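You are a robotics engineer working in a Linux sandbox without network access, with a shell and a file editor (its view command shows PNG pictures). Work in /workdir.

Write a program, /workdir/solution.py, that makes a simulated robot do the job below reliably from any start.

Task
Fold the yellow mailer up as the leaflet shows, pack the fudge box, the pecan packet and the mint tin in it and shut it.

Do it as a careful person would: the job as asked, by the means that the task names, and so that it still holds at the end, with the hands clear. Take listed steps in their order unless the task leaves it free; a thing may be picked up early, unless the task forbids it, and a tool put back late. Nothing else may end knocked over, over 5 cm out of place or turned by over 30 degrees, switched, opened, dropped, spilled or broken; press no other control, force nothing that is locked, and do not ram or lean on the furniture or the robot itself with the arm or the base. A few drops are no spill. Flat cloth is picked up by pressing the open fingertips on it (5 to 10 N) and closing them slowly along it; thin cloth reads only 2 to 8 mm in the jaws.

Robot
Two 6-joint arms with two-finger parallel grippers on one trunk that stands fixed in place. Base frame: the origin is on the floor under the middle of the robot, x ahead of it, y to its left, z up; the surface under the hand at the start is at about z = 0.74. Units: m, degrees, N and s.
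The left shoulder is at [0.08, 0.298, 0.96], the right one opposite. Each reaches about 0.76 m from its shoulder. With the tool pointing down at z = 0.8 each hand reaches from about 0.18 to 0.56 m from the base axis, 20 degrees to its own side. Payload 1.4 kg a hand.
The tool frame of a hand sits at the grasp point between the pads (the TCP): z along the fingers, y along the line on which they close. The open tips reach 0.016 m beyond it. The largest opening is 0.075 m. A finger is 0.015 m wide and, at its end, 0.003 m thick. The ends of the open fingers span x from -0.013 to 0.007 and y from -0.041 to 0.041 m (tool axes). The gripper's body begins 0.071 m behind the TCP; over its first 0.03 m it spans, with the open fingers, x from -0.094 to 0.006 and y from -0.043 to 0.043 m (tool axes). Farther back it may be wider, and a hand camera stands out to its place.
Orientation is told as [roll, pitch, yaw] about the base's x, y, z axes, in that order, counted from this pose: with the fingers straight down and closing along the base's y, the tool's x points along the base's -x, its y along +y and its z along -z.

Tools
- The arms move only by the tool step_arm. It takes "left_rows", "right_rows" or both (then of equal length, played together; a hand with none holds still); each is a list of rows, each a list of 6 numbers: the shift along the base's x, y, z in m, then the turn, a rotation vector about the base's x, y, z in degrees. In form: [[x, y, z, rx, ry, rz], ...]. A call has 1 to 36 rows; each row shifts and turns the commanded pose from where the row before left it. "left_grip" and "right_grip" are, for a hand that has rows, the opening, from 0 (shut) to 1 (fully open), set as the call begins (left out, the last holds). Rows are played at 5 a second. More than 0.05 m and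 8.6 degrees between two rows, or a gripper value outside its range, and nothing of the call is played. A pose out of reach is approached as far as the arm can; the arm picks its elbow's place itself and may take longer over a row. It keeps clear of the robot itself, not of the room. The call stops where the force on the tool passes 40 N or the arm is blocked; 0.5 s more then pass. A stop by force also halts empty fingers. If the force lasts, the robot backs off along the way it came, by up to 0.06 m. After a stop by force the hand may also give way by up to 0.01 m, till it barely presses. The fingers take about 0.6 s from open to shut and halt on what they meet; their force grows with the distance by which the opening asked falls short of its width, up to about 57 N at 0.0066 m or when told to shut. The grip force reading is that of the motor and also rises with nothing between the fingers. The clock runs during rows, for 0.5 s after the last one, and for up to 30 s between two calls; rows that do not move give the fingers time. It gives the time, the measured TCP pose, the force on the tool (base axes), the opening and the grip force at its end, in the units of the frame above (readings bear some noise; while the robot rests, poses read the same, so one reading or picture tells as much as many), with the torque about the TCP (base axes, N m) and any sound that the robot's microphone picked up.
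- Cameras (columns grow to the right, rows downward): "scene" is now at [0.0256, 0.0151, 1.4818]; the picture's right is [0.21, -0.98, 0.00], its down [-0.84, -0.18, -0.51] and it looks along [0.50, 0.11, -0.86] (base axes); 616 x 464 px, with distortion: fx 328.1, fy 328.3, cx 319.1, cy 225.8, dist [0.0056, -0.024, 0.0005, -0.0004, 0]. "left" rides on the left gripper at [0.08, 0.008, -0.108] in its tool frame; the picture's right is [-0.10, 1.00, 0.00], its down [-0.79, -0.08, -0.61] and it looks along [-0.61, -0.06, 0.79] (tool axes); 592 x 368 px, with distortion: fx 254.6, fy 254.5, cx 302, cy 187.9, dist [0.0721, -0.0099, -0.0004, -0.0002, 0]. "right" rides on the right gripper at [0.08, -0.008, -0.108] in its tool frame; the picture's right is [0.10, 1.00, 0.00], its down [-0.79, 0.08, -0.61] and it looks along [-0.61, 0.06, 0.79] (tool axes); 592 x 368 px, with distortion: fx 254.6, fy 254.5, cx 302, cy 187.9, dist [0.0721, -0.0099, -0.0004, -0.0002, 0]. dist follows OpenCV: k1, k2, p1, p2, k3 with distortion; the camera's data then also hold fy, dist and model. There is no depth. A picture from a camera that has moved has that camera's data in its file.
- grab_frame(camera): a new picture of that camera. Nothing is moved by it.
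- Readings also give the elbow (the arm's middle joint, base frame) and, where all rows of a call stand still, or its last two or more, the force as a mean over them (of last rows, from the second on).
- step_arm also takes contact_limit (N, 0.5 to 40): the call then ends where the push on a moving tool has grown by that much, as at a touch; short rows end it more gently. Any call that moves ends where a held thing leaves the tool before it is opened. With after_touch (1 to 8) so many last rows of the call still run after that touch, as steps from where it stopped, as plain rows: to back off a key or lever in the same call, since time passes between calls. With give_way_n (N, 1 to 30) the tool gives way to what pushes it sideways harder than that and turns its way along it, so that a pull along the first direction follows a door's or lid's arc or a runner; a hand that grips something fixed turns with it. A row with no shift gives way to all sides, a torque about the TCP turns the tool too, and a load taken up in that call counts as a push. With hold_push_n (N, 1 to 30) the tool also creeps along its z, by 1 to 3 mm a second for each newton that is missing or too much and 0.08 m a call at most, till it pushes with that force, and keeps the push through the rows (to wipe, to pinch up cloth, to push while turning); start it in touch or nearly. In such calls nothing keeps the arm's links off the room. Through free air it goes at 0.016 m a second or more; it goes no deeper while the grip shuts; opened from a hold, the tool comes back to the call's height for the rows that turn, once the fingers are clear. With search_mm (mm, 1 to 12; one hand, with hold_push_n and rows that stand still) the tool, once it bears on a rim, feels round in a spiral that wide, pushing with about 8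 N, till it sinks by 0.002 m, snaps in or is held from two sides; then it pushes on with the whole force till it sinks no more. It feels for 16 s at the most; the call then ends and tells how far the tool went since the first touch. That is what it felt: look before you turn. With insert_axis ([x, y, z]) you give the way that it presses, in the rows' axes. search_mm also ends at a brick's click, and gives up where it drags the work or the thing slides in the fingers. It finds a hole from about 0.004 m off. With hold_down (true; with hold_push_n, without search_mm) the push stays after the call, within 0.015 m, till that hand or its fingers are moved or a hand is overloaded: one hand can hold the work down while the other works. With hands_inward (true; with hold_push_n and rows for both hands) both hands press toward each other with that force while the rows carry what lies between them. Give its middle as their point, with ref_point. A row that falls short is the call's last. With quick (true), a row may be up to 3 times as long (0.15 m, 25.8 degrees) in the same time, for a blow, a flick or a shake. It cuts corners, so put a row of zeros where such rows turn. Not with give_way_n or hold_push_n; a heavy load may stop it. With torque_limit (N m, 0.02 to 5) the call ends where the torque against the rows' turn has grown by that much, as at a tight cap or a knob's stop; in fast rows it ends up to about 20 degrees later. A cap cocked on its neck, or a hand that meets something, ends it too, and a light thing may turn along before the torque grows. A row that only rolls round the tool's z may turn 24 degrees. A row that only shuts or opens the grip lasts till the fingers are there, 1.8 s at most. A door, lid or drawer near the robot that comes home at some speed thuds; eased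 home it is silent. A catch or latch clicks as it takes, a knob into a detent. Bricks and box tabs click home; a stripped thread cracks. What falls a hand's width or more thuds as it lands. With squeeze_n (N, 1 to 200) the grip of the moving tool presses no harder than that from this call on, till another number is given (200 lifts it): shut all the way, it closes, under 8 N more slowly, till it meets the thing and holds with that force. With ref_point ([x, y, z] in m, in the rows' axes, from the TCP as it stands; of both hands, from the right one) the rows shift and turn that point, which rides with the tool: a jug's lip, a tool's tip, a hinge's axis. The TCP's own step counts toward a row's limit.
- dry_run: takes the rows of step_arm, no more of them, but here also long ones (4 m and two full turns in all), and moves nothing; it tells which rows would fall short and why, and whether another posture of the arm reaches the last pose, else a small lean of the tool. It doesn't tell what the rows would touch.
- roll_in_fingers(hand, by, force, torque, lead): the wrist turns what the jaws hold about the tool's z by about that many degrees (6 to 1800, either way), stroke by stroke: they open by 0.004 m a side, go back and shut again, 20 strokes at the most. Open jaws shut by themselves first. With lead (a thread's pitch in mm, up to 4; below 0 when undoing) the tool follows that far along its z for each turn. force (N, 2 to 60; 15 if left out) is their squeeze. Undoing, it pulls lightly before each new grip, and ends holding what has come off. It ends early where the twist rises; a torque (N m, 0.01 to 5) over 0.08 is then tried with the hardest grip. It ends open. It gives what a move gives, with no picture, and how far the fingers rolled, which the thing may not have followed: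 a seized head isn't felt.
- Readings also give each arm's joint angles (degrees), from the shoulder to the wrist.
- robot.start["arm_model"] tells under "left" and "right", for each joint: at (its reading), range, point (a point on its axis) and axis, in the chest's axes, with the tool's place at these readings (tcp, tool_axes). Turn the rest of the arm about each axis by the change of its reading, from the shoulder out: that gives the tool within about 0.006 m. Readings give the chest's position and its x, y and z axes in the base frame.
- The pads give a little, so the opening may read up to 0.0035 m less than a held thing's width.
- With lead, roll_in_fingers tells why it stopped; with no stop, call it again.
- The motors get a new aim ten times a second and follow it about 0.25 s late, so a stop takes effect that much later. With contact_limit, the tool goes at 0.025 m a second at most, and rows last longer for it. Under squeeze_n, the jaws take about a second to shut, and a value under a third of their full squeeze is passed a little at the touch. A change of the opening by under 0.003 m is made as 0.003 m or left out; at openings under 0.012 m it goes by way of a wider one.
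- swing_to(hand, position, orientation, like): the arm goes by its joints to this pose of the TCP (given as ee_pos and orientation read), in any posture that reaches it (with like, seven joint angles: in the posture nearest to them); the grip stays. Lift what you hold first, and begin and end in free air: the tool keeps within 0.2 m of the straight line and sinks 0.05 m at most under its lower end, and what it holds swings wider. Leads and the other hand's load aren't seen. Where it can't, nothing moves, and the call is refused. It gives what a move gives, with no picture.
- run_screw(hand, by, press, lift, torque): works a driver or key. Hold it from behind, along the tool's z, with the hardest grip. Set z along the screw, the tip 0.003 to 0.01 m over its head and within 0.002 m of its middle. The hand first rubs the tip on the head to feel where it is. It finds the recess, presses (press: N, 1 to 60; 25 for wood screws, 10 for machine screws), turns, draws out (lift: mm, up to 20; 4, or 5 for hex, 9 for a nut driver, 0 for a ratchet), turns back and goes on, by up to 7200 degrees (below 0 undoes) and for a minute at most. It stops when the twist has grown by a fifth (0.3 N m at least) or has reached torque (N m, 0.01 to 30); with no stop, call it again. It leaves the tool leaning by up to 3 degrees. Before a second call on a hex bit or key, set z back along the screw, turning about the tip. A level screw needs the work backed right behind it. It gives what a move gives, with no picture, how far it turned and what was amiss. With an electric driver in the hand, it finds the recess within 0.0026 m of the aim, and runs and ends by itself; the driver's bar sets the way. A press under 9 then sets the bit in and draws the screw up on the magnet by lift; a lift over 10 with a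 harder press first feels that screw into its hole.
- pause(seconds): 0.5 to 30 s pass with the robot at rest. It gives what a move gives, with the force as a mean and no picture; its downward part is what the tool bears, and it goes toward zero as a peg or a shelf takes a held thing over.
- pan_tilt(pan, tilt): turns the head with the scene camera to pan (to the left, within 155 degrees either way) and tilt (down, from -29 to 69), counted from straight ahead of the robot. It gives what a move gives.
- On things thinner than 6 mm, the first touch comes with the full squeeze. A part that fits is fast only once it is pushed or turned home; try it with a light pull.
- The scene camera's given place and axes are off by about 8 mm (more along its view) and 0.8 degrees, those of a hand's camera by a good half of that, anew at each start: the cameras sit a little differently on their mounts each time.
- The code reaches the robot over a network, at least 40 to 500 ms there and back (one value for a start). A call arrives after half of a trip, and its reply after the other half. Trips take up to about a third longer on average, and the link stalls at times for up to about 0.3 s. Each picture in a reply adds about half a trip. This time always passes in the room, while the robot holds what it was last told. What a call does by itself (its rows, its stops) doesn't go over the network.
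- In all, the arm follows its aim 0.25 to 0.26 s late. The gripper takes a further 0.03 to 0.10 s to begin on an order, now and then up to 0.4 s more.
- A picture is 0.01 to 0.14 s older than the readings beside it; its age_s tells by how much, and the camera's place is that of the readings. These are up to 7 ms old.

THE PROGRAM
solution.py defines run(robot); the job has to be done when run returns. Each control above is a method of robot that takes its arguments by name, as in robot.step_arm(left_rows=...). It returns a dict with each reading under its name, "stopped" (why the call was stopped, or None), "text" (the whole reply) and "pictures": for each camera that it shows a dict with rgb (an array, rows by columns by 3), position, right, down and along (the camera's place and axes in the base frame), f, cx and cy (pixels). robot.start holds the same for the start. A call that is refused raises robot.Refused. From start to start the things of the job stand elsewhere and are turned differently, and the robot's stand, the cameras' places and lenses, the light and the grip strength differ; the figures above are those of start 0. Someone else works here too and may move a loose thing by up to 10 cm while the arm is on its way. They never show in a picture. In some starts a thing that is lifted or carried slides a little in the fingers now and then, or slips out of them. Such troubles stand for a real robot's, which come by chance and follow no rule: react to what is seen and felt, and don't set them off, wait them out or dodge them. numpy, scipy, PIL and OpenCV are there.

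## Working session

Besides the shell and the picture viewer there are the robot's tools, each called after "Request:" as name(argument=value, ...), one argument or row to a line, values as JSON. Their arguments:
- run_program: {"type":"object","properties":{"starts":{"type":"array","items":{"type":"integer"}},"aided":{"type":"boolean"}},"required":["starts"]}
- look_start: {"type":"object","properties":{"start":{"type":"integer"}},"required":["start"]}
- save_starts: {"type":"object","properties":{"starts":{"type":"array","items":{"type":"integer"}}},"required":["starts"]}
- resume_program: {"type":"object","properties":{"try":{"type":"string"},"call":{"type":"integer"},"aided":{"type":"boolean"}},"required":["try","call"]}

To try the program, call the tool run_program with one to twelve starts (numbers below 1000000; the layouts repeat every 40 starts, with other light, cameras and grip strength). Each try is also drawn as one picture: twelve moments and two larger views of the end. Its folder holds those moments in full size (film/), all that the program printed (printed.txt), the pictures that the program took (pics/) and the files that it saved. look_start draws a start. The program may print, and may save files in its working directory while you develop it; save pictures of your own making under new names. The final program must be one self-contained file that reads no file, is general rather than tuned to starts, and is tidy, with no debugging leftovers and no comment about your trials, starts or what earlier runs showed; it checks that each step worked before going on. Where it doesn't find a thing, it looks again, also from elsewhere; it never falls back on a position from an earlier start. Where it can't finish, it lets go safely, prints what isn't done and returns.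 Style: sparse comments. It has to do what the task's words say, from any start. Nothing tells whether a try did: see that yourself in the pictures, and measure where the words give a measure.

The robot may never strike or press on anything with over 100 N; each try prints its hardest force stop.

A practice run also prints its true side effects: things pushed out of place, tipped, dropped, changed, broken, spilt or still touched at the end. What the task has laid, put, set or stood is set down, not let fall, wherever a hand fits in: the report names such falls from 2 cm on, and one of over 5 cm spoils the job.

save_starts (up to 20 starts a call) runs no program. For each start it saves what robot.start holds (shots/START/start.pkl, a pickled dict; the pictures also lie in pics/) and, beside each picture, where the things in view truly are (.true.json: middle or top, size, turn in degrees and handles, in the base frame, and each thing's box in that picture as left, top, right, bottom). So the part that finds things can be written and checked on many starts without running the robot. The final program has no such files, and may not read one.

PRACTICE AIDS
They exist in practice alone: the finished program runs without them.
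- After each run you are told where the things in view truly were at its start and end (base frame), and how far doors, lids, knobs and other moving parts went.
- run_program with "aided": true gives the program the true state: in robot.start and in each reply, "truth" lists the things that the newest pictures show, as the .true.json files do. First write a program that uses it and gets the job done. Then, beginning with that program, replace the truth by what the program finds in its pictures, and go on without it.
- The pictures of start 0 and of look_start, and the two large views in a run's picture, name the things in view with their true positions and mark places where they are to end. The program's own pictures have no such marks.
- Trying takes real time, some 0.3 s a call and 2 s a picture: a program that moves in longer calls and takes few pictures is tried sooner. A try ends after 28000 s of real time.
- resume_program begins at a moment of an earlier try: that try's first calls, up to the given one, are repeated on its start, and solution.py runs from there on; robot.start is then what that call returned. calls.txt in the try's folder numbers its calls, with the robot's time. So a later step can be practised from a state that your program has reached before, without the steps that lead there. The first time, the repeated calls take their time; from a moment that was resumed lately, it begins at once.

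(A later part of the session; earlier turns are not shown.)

```bash
cd /workdir && ls && wc -l core.py see.py sight.py steps.py pack.py job.py dbg.py full.py && cat job.py
```

```text
__pycache__
core.py
dbg.py
dev.py
dev2.py
fake.py
full.py
geo.py
job.py
kin.py
last.sh
lidlog.sh
model.py
mont.py
old
pack.py
pics
runs
see.py
shots
sight.py
solution.py
start0
steps.py
tmp
vis0.py
  290 core.py
  329 see.py
  173 sight.py
  510 steps.py
  176 pack.py
  202 job.py
   92 dbg.py
    6 full.py
 1778 total
from pack import *


def wing_grip(hand, bent, lid, lean=54):
    s = SIGN[hand]
    R, t = fold({'back': 89, 'lid': lid, hand + ' wing': bent})[hand + ' wing']
    return MM * (t + R @ [120 * s, 186, 0]), hand_axes(R @ (s * X * cos(lean) + Y * sin(lean)), -R @ Y), R[:, 2]


def outside(panel, x, depth, lid, flap=0):
    """A point on the outer face of the lid or its flap, so far from the crease, and the way into that face."""
    R, t = fold({'back': 89, 'lid': lid, 'flap': flap})[panel]
    return MM * (t + R @ [x, PANELS[panel][1][1] + depth, -2.5]), R[:, 2]


class Job(Packer):
    def __init__(self, robot):
        super().__init__(robot)
        self.holder, self.items = None, {}

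    def both(self, ways, hold=0, step=.03, **options):
        self.play({h: self.trace(h, way, step) for h, way in ways.items()}, hold, **options)

    def leave_wing(self, hand, width):
        self.move(hand, (None, None, 0 * Z), grip=width / .075, hold=3)
        tip, R = self.arm[hand].place()
        tip = tip - .035 * R[:, 2]
        self.move(hand, (tip,), (tip + self.vector(hand, .06, .005, .01),), (self.point(hand, 200, -50, 150), self.axes(hand, 45, -50)), step=.02)

    def fold_wings(self):
        """Folds both wings in, brings the lid down till they are in the box, and creases it."""
        def wing(hand, bent, lid):
            tip, R, inward = wing_grip(hand, bent, lid)
            if hand == LEFT and bent > 55:
                R = turn(unit(np.cross(inward, -R[:, 2])), (bent - 55) * .68) @ R
                tip = tip + .0085 * unit(R[:, 1] * (R[:, 1] @ inward))
            return *self.placed((tip, R)), self.R @ inward * bent * .03 - 1.5 * Z

        def on_lid(lid, push):
            tip, inward = outside('lid', -20, 75, lid)
            return *self.placed((tip, hand_axes(slope(55, 180), -X))), push * self.R @ inward
        self.locate()
        grips = {h: wing(h, 0, 0)[:2] for h in HANDS}
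        self.approach(lambda: {h: self.swing(h, tip, R, -.06 * R[:, 2]) for h, (tip, R) in grips.items()}, left_grip=.5, right_grip=.5)
        self.both({h: [grips[h]] for h in HANDS}, 1, .012)
        self.both({h: [(None,)] for h in HANDS}, 4, left_grip=0, right_grip=0, squeeze_n=200)
        self.say('pinched', *HANDS)
        for hand in HANDS:
            self.check_hold(hand, hand + ' wing')
        for stages, options in (([(0, 0, 0), (54, 54, 0)], {}), ([(56, 56, 0), (97, 93, 0)], {'left_grip': .02 / .075}), ([(97, 93, 0), (97, 93, 42)], {})):
            self.both({h: [wing(h, stage[k], stage[2]) for stage in between(stages, (5, 5, 3))] for k, h in enumerate(HANDS)}, 1, **options)
            self.say('folded', *HANDS)
        self.press(RIGHT, 1.5)
        self.leave_wing(LEFT, .03)
        tip, R, inward = on_lid(40, 1)
        self.move(LEFT, (self.point(LEFT, 170, 30, 170), R), (tip - .025 * inward,), grip=0)
        self.move(LEFT, on_lid(40, 0), on_lid(43, 1), step=.008, hold=1)
        self.say('on', *HANDS)
        self.leave_wing(RIGHT, .018)
        self.move(LEFT, *[on_lid(lid, lid / 25) for lid in range(48, 89, 5)], on_lid(88, 5), hold=2)
        self.say('down', LEFT)
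        self.move(LEFT, *[on_lid(lid, 0) for lid in range(83, 30, -7)], (self.point(LEFT, 150, 40, 180),))
        self.expect('lid', 62)
        for hand in HANDS:
            self.expect(hand + ' wing', 88)
        self.away()
        self.locate()
        self.say('wings')

    def brace(self):
        """Plants the left fingertips on the table behind the box, as a stop for it."""
        poses = [self.placed((MM * np.array([24, 75 + (66 - lean) / 4, 3]), hand_axes(slope(lean, 180), -X))) for lean in (66, 62, 58, 54, 50)]
        tip, R = max(poses, key=lambda pose: min(self.arm[LEFT].margin([(pose[0] + .014 * self.R[:, 1], pose[1])]), 12))
        self.hover(LEFT, tip, R, 0, self.vector(LEFT, -.006, .02, .1))
        self.move(LEFT, (tip + self.vector(LEFT, -.006, .012, .022), R), (tip + self.vector(LEFT, -.006, -.005, .02),), step=.015)
        self.move(LEFT, (tip,), *[(None, None, -push * Z) for push in range(1, 6)], (None, None, -12 * Z), step=.004, hold=1)
        self.say('planted', LEFT)
        self.move(LEFT, (None, None, self.vector(LEFT, 0, -2, -15)), hold=1)
        self.holder = LEFT

    def see_lid(self):
        """Finds the angles of the lid and its flap from the side."""
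        pose = self.vantage(RIGHT, self.point(RIGHT, 40, -20, 70), self.vector(RIGHT, *slope(70, 0)), self.vector(RIGHT, 1, 0, 0), .14)
        self.hover(RIGHT, *pose, .075, 0)
        view = self.look(RIGHT)
        view.hide_hand(view.tip, view.tool, self.width(RIGHT))
        evidence, box = view.evidence(), Shape(view, self.t, self.yaw(), self.angles)
        fits = [box.changed(angles={'lid': lid, 'flap': flap}).slid(evidence, 16) for lid in range(36, 93, 4) for flap in range(0, 111, 10)]
        shape = max(fits, key=lambda fit: fit[0])[1]
        shape = shape.fitted(shape.angles, {'lid': 3, 'flap': 6})
        self.note('lid', shape.angles['lid'], shape.angles['flap'], self.R.T @ (shape.t - self.t) * 1000, shape.yaw - self.yaw())
        self.say('looked')
        self.t = self.t + self.R[:, 1] * ((shape.t - self.t) @ self.R[:, 1])
        for panel in ('lid', 'flap'):
            self.expect(panel, shape.angles[panel])
        return self.angles['lid'], self.angles['flap']

    def in_front(self, y, z, push=0, down=0):
        return self.point(RIGHT, -12, y, z), self.axes(RIGHT, 47, -44, (-1, -.5, 0)), self.vector(RIGHT, 0, push, -down)

    def on_flap(self, lid, flap, push=0):
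        """The right fingertips on the flap's outer face, pushing into it."""
        _, y, z = outside('flap', 0, 43, lid, flap)[0] / MM
        return self.in_front(y + 3 * cos(lid + flap), z + 1, -push * cos(lid + flap), push * sin(lid + flap))

    def bend_flap(self):
        """Bends the flat flap by pressing it down over the front wall."""
        lid = self.angles['lid']
        self.hover(RIGHT, *self.on_flap(lid, -15)[:2], 0, .03 * Z)
        self.move(RIGHT, *[self.on_flap(*stage) for stage in between([(lid, -15, 0), (lid, 0, 1), (86, 0, 1.5), (86, 20, 3.5), (84, 60, 5.5)], (4, 7, 2))], hold=1)
        self.say('bent', *HANDS)
        self.move(RIGHT, self.in_front(-110, 75), self.in_front(-135, 100), step=.015)
        self.expect('lid', 68)
        self.expect('flap', 21)

    def crease_flap(self):
        """Catches the flap's edge on the back of the fingers and pushes it well in, which leaves it bent by half and the lid high."""
        _, y, z = outside('flap', 0, 58, self.angles['lid'], self.angles['flap'])[0] / MM
        z -= 24
        self.hover(RIGHT, *self.in_front(y - 26, z)[:2], 0, self.vector(RIGHT, .02, -.01, .05))
        self.move(RIGHT, self.in_front(y - 26, z), self.in_front(y - 8, z), step=.015)
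        self.say('before', RIGHT)
        stages = between([(y - 8, z, 0), (y - 4, z - 3, 3), (max(y, -100), 64, 6), (-78, 64, 6), (-64, 72, 6), (-51, 73, 6)], (7, 10, 3))
        self.follow(RIGHT, [self.in_front(*stage) for stage in stages])
        self.move(RIGHT, self.in_front(-73, 92, 3), self.in_front(-85, 116), self.in_front(-120, 125), step=.008)

    def tuck_flap(self):
        """Pushes the bent flap in over the front wall by its face, and draws it down behind that wall."""
        lid, flap = self.angles['lid'], self.angles['flap']
        self.hover(RIGHT, *self.on_flap(lid, flap - 25)[:2], 0, self.vector(RIGHT, .01, -.01, .03))
        self.move(RIGHT, self.on_flap(lid, flap - 25), self.on_flap(lid, flap - 8), step=.01)
        self.say('before', RIGHT)
        stages = between([(lid, flap - 8, 0), (lid + 2, flap + 15, 2), (51, 95, 4.5), (49, 114, 6)], (4, 8, 5))
        self.follow(RIGHT, [*[self.on_flap(*stage) for stage in stages], *[self.in_front(y, z, 6) for y, z in ((-44, 92), (-46, 85), (-48, 78), (-51, 70))]])
        self.move(RIGHT, self.in_front(-66, 72), self.in_front(-85, 90), self.in_front(-85, 130), step=.01)

    def press_lid(self):
        at = self.in_front
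        self.hover(RIGHT, *at(-28, 135)[:2], 0, 0)
        self.move(RIGHT, at(-30, 100, 0, 2), at(-34, 70, 0, 5), at(-34, 70, 0, 12), step=.008, hold=3)
        self.say('shut', *HANDS)
        self.lift(RIGHT, .01 * Z, .07 * Z)

    def shut(self):
        self.brace()
        self.bend_flap()
        self.crease_flap()
        last = self.crease_flap
        for _ in range(5):
            lid, flap = self.see_lid()
            if lid > 85 and flap > 60:
                break
            last = self.press_lid if flap > 82 else self.bend_flap if flap < 10 else self.tuck_flap if last == self.crease_flap and flap > 40 and lid < 61 else self.crease_flap
            last()
        else:
            raise Trouble('the flap does not go in')
        self.lift(LEFT, self.vector(LEFT, .03, .01, .1))
        self.holder = None
        self.away()

    def recover(self):
        """Opens the hands where they are, takes them clear and looks where the mailer has got to."""
        for hand in HANDS:
            self.arm[hand].q = self.arm[hand].joints(self.reply)
            if self.tip(hand)[2] < .97:
                self.loaded = False
                self.move(hand, (None,), grip=min(self.width(hand) + .025, .075) / .075, squeeze_n=200, hold=3)
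                for shift in (-.03 * self.felt(hand)[1][:, 2], .06 * Z):
                    with suppress(Trouble):
                        self.lift(hand, shift)
        self.holder = None
        self.away()

    def insist(self, step, *args, tries=3):
        for attempt in range(tries):
            try:
                if attempt and step != self.survey:
                    self.locate()
                self.note('STEP', step.__name__, *args)
                return step(*args)
            except Trouble as trouble:
                self.note('TROUBLE', step.__name__, trouble, self.where())
                if attempt == tries - 1:
                    raise
                self.recover()

    def work(self):
        self.call('pan_tilt', pan=0, tilt=60)
        self.insist(self.survey)
        self.surveyed()
        self.insist(self.clear_table, tries=5)
        for wall in ('front', 'back'):
            self.insist(self.raise_wall, wall)
        for hand in HANDS:
            self.insist(self.fold_ears, hand)
        self.insist(self.fold_sides, tries=1)
        floor = 2 * HALF
        for name, size in ITEMS.items():
            self.insist(self.pack, name, floor)
            floor += size[2]
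        self.insist(self.fold_wings, tries=1)
        self.insist(self.shut, tries=1)
```

```bash
cd /workdir && cat core.py
```

```text
import re
from contextlib import suppress

import cv2
import numpy as np
from scipy.spatial.transform import Rotation

LEFT, RIGHT = 'left', 'right'
HANDS = (LEFT, RIGHT)
OTHER = {LEFT: RIGHT, RIGHT: LEFT}
SIGN = {LEFT: -1, RIGHT: 1}
X, Y, Z = np.eye(3)
DOWN = np.diag([-1., 1., -1.])
TIP = np.array([-.002, 0, .016])
JOINTS = [0, 1, 3, 4, 5, 6]
FRICTION = np.radians([.28, 1.05, .82, .7, .7, .75])
STIFFNESS = np.array([80, 80, 80, 10, 10, 10.])


class Trouble(Exception):
    pass


class OutOfReach(Trouble):
    pass


class Moved(Trouble):
    pass


def cos(deg):
    return np.cos(np.radians(deg))


def sin(deg):
    return np.sin(np.radians(deg))


def wrap(deg, period=360):
    return (deg + period / 2) % period - period / 2


def unit(v):
    return np.asarray(v, float) / np.linalg.norm(v)


def rotation(v):
    return cv2.Rodrigues(np.asarray(v, float))[0]


def turn(axis, deg):
    return rotation(np.radians(deg) * np.asarray(axis, float))


def rotvec(R):
    v = np.array([R[2, 1] - R[1, 2], R[0, 2] - R[2, 0], R[1, 0] - R[0, 1]]) / 2
    s = np.linalg.norm(v)
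    return v if s < 1e-9 else v * np.arctan2(s, (np.trace(R) - 1) / 2) / s


class Chain:
    """An arm's kinematics; error holds its joints' offsets and the shift and turn of its shoulder."""

    def __init__(self, start, name, error=np.zeros(12)):
        model = start['arm_model'][name]
        chest = np.array(start['chest axes']).T
        C, shoulder = rotation(error[9:]) @ chest, np.array(model['point'][0])
        origin = start['chest position'] + chest @ shoulder + error[6:9]
        self.q0 = np.radians(np.array(model['at'])[JOINTS]) - error[:6]
        self.low, self.high = np.radians(np.array(model['range'])[JOINTS]).T
        self.points = (np.array(model['point'])[JOINTS] - shoulder) @ C.T + origin
        self.axes = [unit(C @ a) for a in np.array(model['axis'])[JOINTS]]
        self.R0 = Rotation.from_matrix(C @ np.array(model['tool_axes']).T).as_matrix()
        self.tip0 = C @ (model['tcp'] - shoulder) + origin + self.R0 @ TIP

    def forward(self, q):
        R, t, axes, points = np.eye(3), np.zeros(3), [], []
        for axis, point, angle in zip(self.axes, self.points, q - self.q0):
            axes.append(R @ axis)
            points.append(R @ point + t)
            R = R @ rotation(axis * angle)
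            t = points[-1] - R @ point
        tip = R @ self.tip0 + t
        return tip, R @ self.R0, np.array(axes), np.cross(axes, tip - points)

    def solve(self, tip, R, q, slack=0., weight=.2):
        low, high = self.low - slack, self.high + slack
        for _ in range(40):
            p, Rq, axes, levers = self.forward(q)
            error = np.r_[tip - p, weight * rotvec(R @ Rq.T)]
            J = np.hstack([levers, weight * axes])
            for _ in range(3):
                dq = np.linalg.solve(J @ J.T + 1e-5 * np.eye(6), J @ error)
                stuck = (q <= low) & (dq < 0) | (q >= high) & (dq > 0)
                if not stuck.any():
                    break
                J[stuck] = 0
            if error @ error < 1e-10 or np.abs(dq).max() < 1e-5:
                break
            q = np.clip(q + dq * min(1, .4 / np.abs(dq).max()), low, high)
        return q, np.linalg.norm(error)

    def nearly(self, tip, R, q):
        """A posture that reaches the point, with the hand turned a little otherwise where it has to be."""
        exact, error = self.solve(tip, R, q)
        if error > 5e-4:
            exact, error = self.solve(tip, R, q, -.02, .02)
        if error > .005:
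            raise OutOfReach(f'a hand cannot reach {np.round(tip, 3)}')
        return exact


class Arm:
    """One arm as its motors read and as it really stands, and the aim that it was last given."""

    def __init__(self, start, name):
        self.name = name
        self.read = self.real = Chain(start, name)
        self.rest(start)

    def rest(self, reply):
        self.command, self.q, self.drag, self.force = self.pose(reply), self.joints(reply), np.zeros(6), np.zeros(6)

    def pose(self, reply):
        R = Rotation.from_euler('xyz', reply[self.name + '_orientation'], degrees=True).as_matrix() @ DOWN
        return np.array(reply[self.name + '_ee_pos']), R

    def joints(self, reply):
        p, R = self.pose(reply)
        return self.read.solve(p + R @ TIP, R, np.radians(np.array(reply[self.name + '_joint angles'])[JOINTS]), .1)[0]

    def place(self, q=None):
        return self.real.forward(self.q if q is None else q)[:2]

    def posture(self, tip, R):
        for seed in (self.q, np.radians([0, 40, 80, 40, 90, 0]), np.radians([0, 40, 60, 40, 90 + 40 * SIGN[self.name], 0])):
            q, error = self.real.solve(tip, R, seed)
            if error < 5e-4:
                return q
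        raise OutOfReach(f'the {self.name} hand cannot reach {np.round(tip, 3)}')

    def room(self, q):
        """How far a posture is from the joints' ends in degrees, and from the robot's body in like measure."""
        tip, R = self.place(q)
        wrist, camera = tip - .2 * R[:, 2], tip + R @ [.083, 0, -.128]
        gaps = (max(tip[0] - .21, min(tip[0] - .1, abs(tip[1]) - .17)), max(wrist[0] - .185, abs(wrist[1]) - .45), max(camera[0] - .14, abs(camera[1]) - .42),
                max(camera[0] - .18, abs(camera[1]) - .2, camera[2] - .865), np.linalg.norm((wrist - self.real.points[0])[:2]) - .175)
        return min(np.degrees(np.r_[q - self.real.low, self.real.high - q, q[2] - .4, 1.1 + SIGN[self.name] * q[0]]).min(), 400 * min(gaps))

    def margin(self, poses):
        try:
            q, least = self.posture(*poses[0][:2]), 90
        except OutOfReach:
            return -1
        for pose in poses:
            q, error = self.real.solve(*pose[:2], q)
            least = min(least, self.room(q) if error < 5e-4 else -1)
        return least

    def aim(self, q, drag, force):
        """The TCP command that holds posture q against the joints' friction and pushes with this force."""
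        axes, levers = self.real.forward(q)[2:]
        J = np.hstack([levers, axes])
        q = q + FRICTION * drag + J @ force / STIFFNESS
        tip, R = self.read.forward(np.clip(q, self.read.low + .002, self.read.high - .002))[:2]
        return tip - R @ TIP, R


class Body:
    """Moves the fingertips along waypoints (tip, axes, force); None keeps what was."""

    def __init__(self, robot):
        self.robot = robot
        self.reply = robot.start
        self.loaded, self.sounds = False, ''
        self.arm = {h: Arm(robot.start, h) for h in HANDS}

    def call(self, name, **args):
        reply = getattr(self.robot, name)(**args)
        self.reply = {**self.reply, **reply}
        self.sounds += ''.join(re.findall('heard:.*', reply['text']))
        return self.reply

    def felt(self, hand):
        arm = self.arm[hand]
        return arm.place(arm.joints(self.reply))

    def tip(self, hand):
        return self.felt(hand)[0]

    def trace(self, hand, waypoints, step):
        arm = self.arm[hand]
        q, (tip, R), force, track = arm.q, arm.place(), arm.force, []
        for waypoint in waypoints:
            goal = [old if new is None else np.array(new, float) for new, old in zip(list(waypoint) + [None] * 2, (tip, R, force))]
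            swing, goal[2] = rotvec(goal[1] @ R.T), np.r_[goal[2], 0, 0, 0][:6]
            n = int(max(np.linalg.norm(goal[0] - tip) / step, np.linalg.norm(swing) / .1, np.linalg.norm(goal[2] - force) / 3) - .01) + 1
            for u in np.arange(1, n + 1) / n:
                q = arm.real.nearly(tip + u * (goal[0] - tip), rotation(u * swing) @ R, q)
                track.append((q, force + u * (goal[2] - force)))
            tip, R, force = goal
        return track

    def move(self, hand, *waypoints, step=.03, hold=0, **options):
        return self.play({hand: self.trace(hand, waypoints, step)}, hold, **{(f'{hand}_grip' if k == 'grip' else k): v for k, v in options.items()})

    def follow(self, hand, waypoints):
        """Leads the fingertips against a resistance: the aim runs ahead by what they have stayed behind."""
        lead = np.zeros(3)
        for tip, R, force in waypoints:
            self.move(hand, (tip + lead, R, force), step=.006)
            self.say('follow '+str(np.round(self.R.T@(tip-self.tip(hand))*1e3).astype(int)), hand)
            lead = np.clip(lead + .7 * (tip - self.tip(hand)), -.03, .03)

    def swing(self, hand, tip, R, shift=0):
        """The way to a pose, or to a place so far from it, by the joints, as a track."""
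        arm = self.arm[hand]
        goal = arm.real.nearly(tip + shift, R, arm.posture(tip, R))
        start, R0 = arm.place()
        n = int(max(np.abs(goal - arm.q).max() / .13, np.linalg.norm(tip + shift - start) / .04, np.linalg.norm(rotvec(R @ R0.T)) / .12)) + 1
        return [(arm.q + (goal - arm.q) * k / n, np.zeros(6)) for k in range(1, n + 1)]

    def glide(self, hand, tip, R):
        """Like a swing, but the fingertips keep to the straight line."""
        arm, track = self.arm[hand], self.swing(hand, tip, R)
        line = np.linspace(arm.place()[0], tip, len(track) + 1)[1:]
        return [(arm.real.nearly(point, arm.place(q)[1], q), force) for point, (q, force) in zip(line, track)]

    def play(self, tracks, hold=0, patience=3, **options):
        """Plays tracks of postures and pushes; tells whether they ran to their end without the touch that was asked for."""
        length = max(map(len, tracks.values())) + hold
        states = {h: [(self.arm[h].q, self.arm[h].drag, self.arm[h].force, self.arm[h].command)] for h in tracks}
        for i in range(length):
            new = {}
            for h, track in tracks.items():
                q, force = track[min(i, len(track) - 1)]
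                last = states[h][-1]
                drag = np.clip(last[1] + (q - last[0]) / np.radians(.15), -1, 1)
                p, R = self.arm[h].aim(q, drag, force)
                new[h] = q, drag, force, p - last[3][0], rotvec(R @ last[3][1].T)
            parts = int(max(max(np.linalg.norm(s[3]) / .049, np.linalg.norm(s[4]) / .146) for s in new.values())) + 1
            for h, (q, drag, force, shift, swing) in new.items():
                for _ in range(parts):
                    p, R = states[h][-1][3]
                    states[h].append((q, drag, force, (p + shift / parts, rotation(swing / parts) @ R)))
        count = len(next(iter(states.values()))) - 1
        for first in range(0, count, 36):
            last = min(first + 36, count)
            for h, track in states.items():
                poses = [s[3] for s in track[first:last + 1]]
                options[h + '_rows'] = [np.r_[b[0] - a[0], np.degrees(rotvec(b[1] @ a[1].T))].tolist() for a, b in zip(poses, poses[1:])]
                arm = self.arm[h]
                arm.q, arm.drag, arm.force, arm.command = track[last]
            text, stopped = map(self.call('step_arm', **options).get, ('text', 'stopped'))
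            slipped = re.search(r'row (\d+).*left the tool', text)
            if stopped or slipped:
                self.halted(tracks)
            paused = not self.loaded and slipped or not stopped and re.search(r'row (\d+):[^;]*; short by 0.0(0[0-4])? m and [0-4]\.', text)
            if paused and patience:
                done = min(first + int(paused[1]), count)
                for h, track in states.items():
                    arm = self.arm[h]
                    arm.q, arm.drag, arm.force, arm.command = *track[done][:3], arm.pose(self.reply) if slipped else track[done][3]
                return self.play({h: [(s[0], s[2]) for s in track[done:]] for h, track in states.items()}, 0, patience - 1, **options)
            if 'out of reach' in text:
                for h in tracks:
                    self.arm[h].rest(self.reply)
                raise Trouble('a move fell short')
            if stopped and 'contact_limit' not in options:
                raise Trouble(stopped)
            if stopped:
                return False
        return True

    def halted(self, moving):
        """A stop leaves the aims of both hands where the hands are; one that was holding takes its aim up again."""
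        for hand in moving:
            self.arm[hand].rest(self.reply)
        for hand in set(HANDS) - set(moving):
            self.arm[hand].command = self.arm[hand].pose(self.reply)
            if self.arm[hand].force.any():
                self.move(hand, (None,))

    def settle(self, hand):
        """Gives a hand in free air its aim anew, since stops and rows that fall a little short shift it."""
        p, R = self.arm[hand].command
        with suppress(self.robot.Refused):
            self.call('swing_to', hand=hand, position=p.tolist(), orientation=Rotation.from_matrix(R @ DOWN).as_euler('xyz', degrees=True).tolist(),
                      like=list(self.reply[hand + '_joint angles']))
```

```bash
cd /workdir && cat steps.py
```

```text
from sight import *

END = {'back': 1, 'front': -1}
FACING = {'back': 0, 'front': 180}
SIDE_WAY = (160, 66, 50), (134, 80, 60), (108, 87, 72), (90, 92, 85)
WALL_WAY = (35, 0, 55), (32, 15, 52), (28, 30, 48), (22, 45, 36), (16, 60, 22), (11, 75, 10), (7, 90, 0), (2, 115, -3), (-3, 147, -10)


def laid(x, y, yaw):
    """The mailer's frame for a place on the table; at yaw 0 its lid points away from the robot."""
    return np.array([x, y, TABLE]), turn(Z, yaw - 90)


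def within(frame, pose):
    return frame[0] + frame[1] @ pose[0], frame[1] @ pose[1]


def between(stages, steps):
    stages = np.array(stages, float)
    for a, b in zip(stages, stages[1:]):
        n = int(np.abs((b - a) / steps).max()) + 1
        yield from (a + (b - a) * k / n for k in range(1, n + 1))


class Flap:
    """A panel as something to take hold of: a point of its crease, the ways out from it and along it, and its length."""

    def __init__(self, panel, side, crease, out, along, length):
        self.panel, self.side, self.length = panel, side, MM * length
        self.crease, self.out, self.along = MM * np.r_[crease, 0], out, along
        self.parent = PANELS[panel][0]

    def grip(self, bent, up=0, lean=28, camera=1):
        """The pinch on it in the mailer's frame, with itself and its parent folded by these angles."""
        R, t = fold({self.parent: up, self.panel: bent})[self.panel]
        tip = self.crease + (self.length - .019) * self.out + MM * (2 + lean / 6) * self.along
        return MM * t + R @ tip, hand_axes(R @ (self.out * cos(lean) + self.along * sin(lean)), -camera * R @ self.along)


EARS = {(side, wall): Flap(f'{side} {wall} ear', side, (90 * s, 82 * end), s * X, end * Y, 48.3) for side, s in SIGN.items() for wall, end in END.items()}
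FRONTS = [Flap('front', side, (38 * s, -54), -Y, s * X, 65) for side, s in SIGN.items()]
HOLDS = {side: Flap('front', side, (56 * s, -54), -Y, s * X, 65) for side, s in SIGN.items()}
LINERS = {side: Flap(side + ' liner', side, (165.1 * s, -27), s * X, Y, 62.9) for side, s in SIGN.items()}


def span_pose(hinge, inward, camera, lean, roll, width, push=0):
    """Open jaws across a flat panel: one fingertip stays just behind its crease and bears the push."""
    T = turn(np.cross(Z, inward), roll)
    lever = T @ inward * (width / 2 + .0015)
    tip = hinge + .0015 * inward + (.0007 + .006 * sin(abs(lean))) * Z - lever
    return tip, T @ hand_axes(Z * cos(lean) + camera * sin(lean), camera), np.r_[-push * Z, np.cross(lever, -push * Z)]


class Folder(Sight):
    def point(self, side, x, y, z):
        """A point of the mailer's frame in mm, with x toward that side."""
        return self.t + MM * self.vector(side, x, y, z)

    def vector(self, side, x, y, z):
        return self.R @ [SIGN[side] * x, y, z]

    def axes(self, side, elevation, azimuth, camera=(0, -1, 0)):
        return hand_axes(self.vector(side, *slope(elevation, azimuth)), self.vector(side, *camera))

    def placed(self, pose):
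        return within((self.t, self.R), pose)

    def lay(self, near=0):
        return np.array([*self.t[:2], near + wrap(self.yaw() + 90 - near)])

    def width(self, hand):
        return self.reply[hand + '_grip_width']

    def hover(self, hand, tip, R, width, shift):
        self.play({hand: self.swing(hand, tip, R, shift)}, **{hand + '_grip': width / .075})
        self.settle(hand)

    def approach(self, tracks, **options):
        """Brings hands near the mailer, and makes sure that it still lies where it was."""
        self.play(tracks(), **options)
        if not self.holder and apart(self.glance(), self.t, self.yaw()) > 7:
            self.away(*tracks())
            if self.locate() > 4:
                raise Moved('the mailer has moved')
            self.play(tracks(), **options)
        for hand in tracks():
            self.settle(hand)

    def near(self, hand, tip, R, width, shift):
        self.approach(lambda: {hand: self.swing(hand, tip, R, shift)}, **{hand + '_grip': width / .075})

    def skim(self, hand, start, end, R):
        """Moves the fingertips along the table; where they catch on it, tries again a little higher."""
        for lift in (0, .003, .006):
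            self.move(hand, (start + .012 * unit(start - end) + (.012 + lift) * Z, R), (start + lift * Z,), step=.012)
            self.say('low', hand)
            if self.move(hand, (end + lift * Z,), step=.005, hold=1, contact_limit=15):
                return
        raise Trouble('the fingers catch on something')

    def lift(self, hand, *shifts):
        self.arm[hand].q = self.arm[hand].joints(self.reply)
        self.move(hand, (None, None, 0 * Z), *[(self.tip(hand) + shift,) for shift in shifts])

    def release(self, hand, width=.03, back=.05):
        self.move(hand, (None, None, 0 * Z), hold=1)
        self.move(hand, (None,), grip=width / .075, hold=3)
        tip, R = self.arm[hand].place()
        self.move(hand, (tip - back * R[:, 2],))

    def span(self, hand, flap, place):
        """Catches a flat panel's edge with one finger and rolls it up, so that it stays raised a little."""
        length = flap.length
        wide = min(.075, length + .016)
        behind, level = (wide - length) / 2, -np.degrees(.0035 / wide)
        place = place[0] + behind * place[1], *place[1:]
        tip, R, _ = span_pose(*place, 10, wide)
        self.near(hand, tip, R, wide, .08 * Z)
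        held = 0
        for tilt in (0, -1.3, 1.3, -2.5):
            self.move(hand, (tip + .011 * Z, R), step=.02, hold=1)
            self.move(hand, span_pose(*place, 10, wide, 1), span_pose(*place, 10, wide, 11), step=.004)
            while held < 2:
                self.move(hand, span_pose(*place, level + tilt, wide, 11), step=.005, hold=1)
                self.move(hand, span_pose(*place, level + tilt, length + behind, 11), step=.002, hold=6, grip=(length - .012) / .075, squeeze_n=8)
                width = self.width(hand)
                self.say('caught', hand)
                self.move(hand, *[span_pose(*place, a, width, 11) for a in np.linspace(0, 42, 7)], step=.01)
                self.say('rolled', hand)
                caught = self.reply[hand + '_gripper_force'] > 2
                self.move(hand, span_pose(*place, 42, wide, 11), grip=wide / .075, step=.01, hold=2)
                if not caught:
                    break
                held += 1
            self.lift(hand, .012 * Z, .04 * Z - .02 * place[1])
            if held == 2:
                break
        self.lift(hand, .03 * Z)
        self.say('spanned', hand)
        if not held:
            raise Trouble(f'the edge of the {flap.panel} was not caught')
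        self.expect(flap.panel, 24 if flap.panel == 'front' else 18)

    def span_place(self, flap, camera, lean):
        return self.t + self.R @ flap.crease, -self.R @ flap.out, camera * self.R @ flap.along, lean

    def plan_span(self, flap):
        """The best margin, hand and place for spanning that panel."""
        plans = []
        for hand in HANDS:
            for camera in (-1, 1):
                for lean in (0, 8, -8, 16):
                    place = self.span_place(flap, camera, lean)
                    poses = [span_pose(*place, roll, flap.length - .012) for roll in (-3, 20, 42)]
                    poses.append((poses[-1][0] + .05 * Z, poses[-1][1]))
                    plans.append((min(self.arm[hand].margin(poses), 25) - abs(lean) / 4, hand, place))
        return max(plans, key=lambda plan: plan[0])

    def first_bend(self, flap):
        """The angle at which a panel is pinched: the hand has to clear the table."""
        return max(self.angles[flap.panel], 22 if self.angles.get(flap.parent, 0) > 25 else 55)

    def take(self, hand, flap, lean=28, camera=1):
        """Raises a panel if need be, brings one finger under it and pinches it."""
        up = self.angles.get(flap.parent, 0)
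        if up < 25 and self.angles[flap.panel] < 12:
            _, spanner, place = self.plan_span(flap)
            self.away(OTHER[spanner])
            self.span(spanner, flap, place)
            if spanner != hand:
                self.away(spanner)
            self.locate()
        raised = self.angles[flap.panel]
        tip, R = self.placed(flap.grip(self.first_bend(flap), up, lean, camera))
        if up > 25 or raised > 36:
            self.near(hand, tip, R, .045, .02 * Z - .04 * R[:, 2])
            self.move(hand, (tip - .04 * R[:, 2], R), (tip,), step=.01, hold=1)
            return self.pinch(hand, flap.panel)
        out = self.R @ flap.out
        edge = self.t + self.R @ flap.crease + flap.length * (out * cos(raised) + Z * sin(raised))
        middle = edge - .019 * (out * cos(55) + Z * sin(55)) + .0225 * (Z * cos(55) - out * sin(55))
        start = tip + out * ((middle - tip) @ out) + Z * (max(middle[2], TABLE + .0155 + .0075 * sin(abs(lean))) - tip[2])
        way = out + Z * max(0, raised - 22) / 23
        self.near(hand, start, R, .045, .04 * way + .04 * Z)
        self.skim(hand, start + .025 * way, start, R)
        self.say('scooped', hand)
        self.doubts[flap.panel] = 20
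        self.pinch(hand, flap.panel, tip)

    def pinch(self, hand, panel, tip=None, squeeze=200):
        self.move(hand, (tip,), grip=0, squeeze_n=squeeze, step=.003, hold=4 + (squeeze < 200))
        self.say('pinched', hand)
        self.check_hold(hand, panel)

    def check_hold(self, hand, panel):
        if self.width(hand) < .001:
            raise Trouble(f'the {panel} is not in the fingers')

    def carry(self, hand, grip, stages, push=0):
        """Leads the pinched mailer through stages: x, y, yaw and the angles that the grip takes."""
        steps = [.02, .02, 6, 6, 6][:len(stages[0])]
        self.move(hand, *[(*within(laid(*s[:3]), grip(*s[3:])), -push * Z) for s in between(stages, steps)], hold=1)
        self.t, self.R = laid(*stages[-1][:3])
        self.check_hold(hand, 'mailer')

    def outline(self):
        frames = fold(self.angles)
        return MM * np.concatenate([frames[name][1] + panel[3] @ frames[name][0].T for name, panel in PANELS.items()])

    def lane(self, yaw, x, outline):
        """The place nearest to x at which the mailer, so turned, is clear of the robot and the leaflet."""
        reach = outline @ laid(0, 0, yaw)[1][0]
        return min(max(x, .12 - reach.min()), self.leaflet - .015 - reach.max())

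    def plan_carry(self, hand, grip, goal):
        """How much of the way to the goal would be left and its cost, and the stages that this hand can lead it through."""
        here, outline, arm, plans = self.lay(), self.outline(), self.arm[hand], []
        try:
            first = arm.posture(*self.placed(grip))
        except OutOfReach:
            return (np.inf, 0), []
        for swing in (goal[2] - here[2]) % 360 - np.array([0, 360]):
            for x, y in ((.38, 0), (.34, 0), (.36, .05), (.36, -.05)):
                yaws = np.linspace(here[2], here[2] + swing, int(abs(swing) / 15) + 2)
                stages = [here, *[(self.lane(yaw, x, outline), y, yaw) for yaw in yaws], (*goal[:2], yaws[-1])]
                q, least, done = first, 20, [here]
                for stage in between(stages, (.04, .04, 15)):
                    q, error = arm.real.solve(*within(laid(*stage), grip), q)
                    room = arm.room(q) if error < 5e-4 else 0
                    if room < 7:
                        break
                    least = min(least, room)
                    done.append(stage)
                left = abs(wrap(done[-1][2] - goal[2])) + 400 * np.linalg.norm(done[-1][:2] - goal[:2])
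                plans.append(((round(left / 5), abs(swing) / 20 + 40 * abs(y) - least), done))
        return min(plans, key=lambda plan: plan[0])

    def wall_start(self, hand, wall):
        yaw = FACING[wall] - SIGN[hand] * WALL_WAY[0][0]
        return np.array([self.lane(yaw, .42 if wall == 'front' else .39, self.outline()), .06 * SIGN[hand], yaw])

    def ears(self, wall):
        """The ear by which each hand may raise this wall; its other ear has to stay flat."""
        sides = [side for side in HANDS if self.angles[f'{OTHER[side]} {wall} ear'] < 8]
        return {side if wall == 'back' else OTHER[side]: EARS[side, wall] for side in sides}

    def flap_room(self, hand, flap, lean=28, camera=1, bends=()):
        up = self.angles.get(flap.parent, 0)
        poses = [self.placed(flap.grip(bent, up, lean, camera)) for bent in (self.first_bend(flap), *bends)]
        room = self.arm[hand].margin([(poses[0][0] - .04 * poses[0][1][:, 2] + .02 * Z, poses[0][1]), *poses])
        if room < 3 or up > 25 or self.angles[flap.panel] > 12:
            return room
        on_table = (self.t + self.R @ (flap.crease + (flap.length + .012) * flap.out))[0] > self.edge + .02
        return min(room, self.plan_span(flap)[0] + 2) if on_table else -1

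    def wall_way(self, hand, wall):
        start, goal, s, now = self.lay(FACING[wall]), self.wall_start(hand, wall), SIGN[hand], self.angles[wall]
        way = [(np.interp(up, [30, 90], [goal[0], .42]), s * np.interp(up, [0, 90], [.06, .04]), FACING[wall] - s * yaw, up, bent) for yaw, up, bent in WALL_WAY]
        return [(*start, now, self.first_bend(self.ears(wall)[hand])), *[stage for stage in way if stage[3] > now - 5]]

    def ready_hand(self, wall):
        """The hand that can raise this wall from where the mailer lies."""
        for hand, ear in self.ears(wall).items():
            way = self.wall_way(hand, wall)
            poses = [within(laid(*s[:3]), ear.grip(s[4], s[3])) for s in between(way, (.04, .04, 15, 15, 15))]
            if abs(way[0][2] - way[1][2]) < 40 and self.flap_room(hand, ear) > 6 and self.arm[hand].margin(poses) > 4:
                return hand

    def lead(self, wall):
        """Takes the mailer by a flap toward a place from which this wall is raised."""
        plans = []
        flaps = [*FRONTS, *self.ears('back').values(), *self.ears('front').values()] if self.angles['front'] < 25 else FRONTS
        for flap in flaps:
            goals = [self.wall_start(hand, wall) for hand, ear in self.ears(wall).items() if flap.parent != wall or flap is ear]
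            cost = 6 * (flap.panel == 'front') + 8 * (self.angles[flap.panel] < 12)
            for hand in HANDS:
                for lean in (0, -18, 18):
                    for camera in (1, -1):
                        if self.flap_room(hand, flap, lean, camera, (70, 85)) > 5:
                            for goal in goals:
                                (left, effort), stages = self.plan_carry(hand, flap.grip(85, 0, lean, camera), goal)
                                plans.append(((left, effort + cost), stages, hand, flap, lean, camera))
        if not plans:
            raise Trouble('no flap of the mailer is within reach')
        score, stages, hand, flap, lean, camera = min(plans, key=lambda plan: plan[0])
        self.note('lead', score, np.round(stages[-1], 2), hand, flap.panel, lean, camera)
        self.take(hand, flap, lean, camera)
        stages = [(*stages[0], self.first_bend(flap)), *[(*stage, 85) for stage in stages]]
        self.expect(flap.panel, max(self.angles[flap.panel], 42), 3 if self.angles[flap.panel] > 60 else 10)
        self.carry(hand, lambda bent: flap.grip(bent, 0, lean, camera), stages)
        self.let_go(hand)

    def let_go(self, hand):
        self.say('let go', hand)
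        self.release(hand, .04)
        self.holder, self.angles['front'] = None, min(self.angles['front'], 75)
        self.away(hand)
        self.locate()

    def raise_wall(self, wall):
        """By one of its ears, bends a wall well over and brings it back."""
        for _ in range(5):
            hand = self.ready_hand(wall)
            if hand:
                break
            self.lead(wall)
        else:
            raise Trouble('the mailer could not be turned')
        ear, s = self.ears(wall)[hand], SIGN[hand]
        self.take(hand, ear)
        stages = self.wall_way(hand, wall)
        grip = lambda up, bent: ear.grip(bent, up)
        self.doubts.update({wall: 35, ear.panel: 20})
        self.carry(hand, grip, stages, 2)
        self.say('top', hand)
        self.carry(hand, grip, [*stages[:-4:-1], (.40, -.06 * s, 180 - 15 * s, 82, 0) if wall == 'front' else (.40, 0, 0, 75, 0)], 0)
        self.expect(wall, 72, 3 if wall == 'front' else 12)
        self.expect(ear.panel, 5, 10 if wall == 'back' else 3)
        self.say('back', hand)
        self.let_go(hand)

    def sweep(self, hand, wall):
        """Pushes an ear in with the fingertips, as far as its crease goes."""
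        s, end, up = SIGN[hand], END[wall], self.angles[wall]

        def pose(bent, gap=0):
            R, t = fold({wall: up, f'{hand} {wall} ear': bent})[f'{hand} {wall} ear']
            tip = MM * np.maximum(t + R @ [s * 124, end * 70, -4 - gap], [-np.inf, -np.inf, 11])
            return self.t + self.R @ tip, self.axes(hand, 55, end * np.interp(bent, [0, 140], [10, -20]), (-1, -.6, .8))
        tip, R = pose(0, 16)
        self.hover(hand, tip, R, 0, self.vector(hand, .045, 0, .07))
        self.move(hand, (tip + self.vector(hand, .045, 0, .005), R), (tip,), step=.015)
        self.say('behind', hand)
        self.move(hand, *map(pose, range(0, 91, 10)), step=.01)
        self.say('90', hand)
        self.move(hand, *map(pose, range(100, 151, 10)), step=.01, hold=1)
        self.say('swept', hand)
        self.move(hand, pose(120, 6), (self.point(hand, 125, end * 18, 30),), (self.point(hand, 160, end * 18, 90),), step=.02)
        self.say('out', hand)
        self.expect(f'{hand} {wall} ear', 76)

    def hold_front(self, hand, goal=(.40, 0, 0)):
        """Takes the front wall, brings the mailer to its place and holds it down; that wall leans out, so its ears are off the sides."""
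        if self.holder == hand:
            return
        if self.holder:
            self.let_go(self.holder)
        flap = HOLDS[hand]
        self.take(hand, flap, 22, -1)
        self.carry(hand, lambda bent: flap.grip(bent, 0, 22, -1), [(*self.lay(), self.first_bend(flap)), (*self.lay(), 78), (*goal, 78)])
        self.move(hand, (None, None, self.vector(hand, 0, 1.2, -6)), hold=1)
        self.holder, self.angles['front'] = hand, 78
        self.locate()
        self.say('held', hand)

    def right_front(self, hand):
        tip, R = self.arm[hand].place()
        crease, swing = self.point(hand, 0, -54, 0), turn(self.R[:, 0], self.angles['front'] - 89)
        self.move(hand, (crease + swing @ (tip - crease), swing @ R, -6 * Z), step=.004, hold=1)
        self.angles['front'] = 88

    def fold_ears(self, hand):
        self.hold_front(OTHER[hand])
        if self.angles[hand + ' liner'] < 10:
            self.span(hand, LINERS[hand], self.span_place(LINERS[hand], -1, 8))
        for wall in ('back', 'front'):
            self.locate()
            self.sweep(hand, wall)
        self.locate()
        self.crease_side(hand)
        if hand == LEFT:
            self.away(hand)

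    def press(self, hand, force):
        self.move(hand, (None, None, -force * Z), hold=1)

    def side_pose(self, hand, x, z, elevation=90, lean=28):
        """A pose whose jaws close across the hand's own side of the mailer."""
        back = cos(lean) * slope(elevation, 0) - sin(lean) * Y
        return self.point(hand, x, np.interp(z, [20, 50], [-12, -22]), z), hand_axes(self.vector(hand, *back), self.vector(hand, 0, -1, 0))

    def side_way(self, hand, *stages, **options):
        self.move(hand, *[self.side_pose(hand, *stage) for stage in stages], **{'step': .012, **options})

    def stand(self, hand):
        """Stands a half raised side up between the open jaws and pinches it together with the front ear."""
        self.side_way(hand, (200, 127, 50), grip=.6, step=.03, hold=1)
        self.settle(hand)
        self.side_way(hand, (152, 69, 50), (140, 68, 56), (116, 68, 68, 30), (94, 63, 85, 38), (92, 51, 90, 38), step=.012)
        self.say('stood', hand)
        self.doubts[hand + ' wall'] = 30
        self.right_front(OTHER[hand])
        self.say('front', *HANDS)
        self.pinch(hand, 'side wall')
        self.expect(hand + ' wall', 88)
        self.press(hand, 8)

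    def crease_side(self, hand):
        """Stands a side up and lets it spring back half way; from there it cannot lever the ears up."""
        tip, R = self.side_pose(hand, 237, 7, 42)
        self.hover(hand, tip, R, 0, self.vector(hand, .012, 0, .06))
        self.skim(hand, tip, self.side_pose(hand, 217, 7, 42)[0], R)
        self.say('under', hand)
        self.side_way(hand, (199, 24, 43), (180, 46, 46), *SIDE_WAY, step=.015, hold=3)
        self.say('stood', hand)
        self.side_way(hand, SIDE_WAY[1], (185, 75, 55), (205, 140, 60), step=.02)
        self.expect(hand + ' wall', 42)
        self.expect(hand + ' liner', 24)

    def right_back(self, hand):
        """Brings the back wall upright by its ear; the other side, pressed against its other ear, keeps it so."""
        ear = EARS[hand, 'back']
        up, bent = self.angles['back'], self.angles[ear.panel]
        self.hover(hand, *self.placed(ear.grip(bent, up, 42)), .03, .085 * Z)
        self.move(hand, self.placed(ear.grip(bent, up, 42)), step=.012)
        self.pinch(hand, ear.panel, squeeze=14)
        self.move(hand, *[self.placed(ear.grip(88, a, 42)) for a in np.linspace(up, 90, 6)], (None, None, self.vector(hand, 0, -1.5, -2)), step=.008, hold=1)
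        self.say('upright', hand)
        self.move(OTHER[hand], (None, None, self.vector(OTHER[hand], -4, 0, -11)), hold=2)
        self.release(hand, .025, .07)
        self.move(hand, self.side_pose(hand, 130, 150, 70))
        self.expect('back', 86, 10)

    def roll(self, hand):
        """Stands a half raised side up and rolls its liner over the ears, down between the open jaws."""
        self.sounds = ''
        self.side_way(hand, (215, 140, 50), (215, 60, 46), grip=0, step=.03)
        self.settle(hand)
        self.side_way(hand, *SIDE_WAY, step=.015)
        self.say('stood', hand)
        self.side_way(hand, (88, 92), grip=.044 / .075, squeeze_n=200, hold=1)
        self.side_way(hand, (82, 78), (80, 64), (80, 50, 92), step=.008)
        self.say('down', hand)
        self.side_way(hand, (77, 32, 95), (80, 20, 96), (86, 19, 96), step=.006)
        self.say('low', hand)

    def lock(self, hand):
        """Squeezes the liner's tabs over their slots, then drags them down with a lighter grip till they click."""
        for squeeze in (30, 45):
            self.move(hand, (None,), grip=0, squeeze_n=squeeze, hold=7)
            self.say('squeezed', hand)
            if self.width(hand) < .014:
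                break
        for push in (21, 25, 25, 25, 25, 25):
            self.side_way(hand, (88, 27, 94), grip=.017 / .075, squeeze_n=200, hold=1)
            self.move(hand, (None,), grip=0, squeeze_n=13, hold=5)
            self.say('gripped', hand)
            self.move(hand, (None, None, -push * Z), hold=2, contact_limit=30)
            self.say('dragged', hand)
            self.press(hand, 6)
            self.move(hand, (None,), grip=.017 / .075, squeeze_n=200, hold=2)
            self.press(hand, 0)
            self.say('eased', hand)
            if 'click' in self.sounds:
                break
        self.side_way(hand, (88, 40), (88, 90), grip=.3, step=.03)
        self.settle(hand)

    def seat(self, hand):
        self.side_way(hand, (86, 90), grip=.004 / .075, hold=4)
        self.follow(hand, [(*self.side_pose(hand, 86, z), -push * Z) for z, push in ((80, 0), (74, 0), (70, 0), (70, 16))])
        self.say('seated', hand)
        self.lift(hand, .04 * Z)
        for panel, angle in (('wall', 90), ('rim', 87), ('liner', 92)):
            self.expect(f'{hand} {panel}', angle, 1)
        for wall in END:
            self.expect(wall, 90, 2)

    def hold_side(self, hand):
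        self.hover(hand, *self.side_pose(hand, 90, 48), .035, .06 * Z)
        self.side_way(hand, (90, 48))
        self.pinch(hand, 'side wall', squeeze=20)
        self.press(hand, 8)
        self.say('holds', hand)

    def fold_sides(self):
        self.hold_front(LEFT)
        self.locate()
        self.stand(RIGHT)
        self.release(LEFT, .04)
        self.holder = RIGHT
        self.locate()
        self.right_back(LEFT)
        self.locate()
        self.roll(LEFT)
        self.lock(LEFT)
        self.seat(LEFT)
        self.locate()
        self.hold_side(LEFT)
        self.release(RIGHT, .04, .03)
        self.move(RIGHT, self.side_pose(RIGHT, 130, 150, 70))
        self.expect('right wall', 46)
        self.holder = LEFT
        self.locate()
        self.roll(RIGHT)
        self.lock(RIGHT)
        self.seat(RIGHT)
        self.away(RIGHT)
        self.slide(LEFT)

    def slide(self, hand):
        """Slides the box, held by a side, to where its lid is in reach, and lets go."""
        tip, R = self.side_pose(hand, 90, 48)
        grip = self.R.T @ (tip - self.t), self.R.T @ R
        self.press(hand, 0)
        self.carry(hand, lambda: grip, [self.lay(), (.45, 0, 0)])
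        self.release(hand, .03, .06)
        self.holder = None
        self.away(hand)
        self.locate()
```

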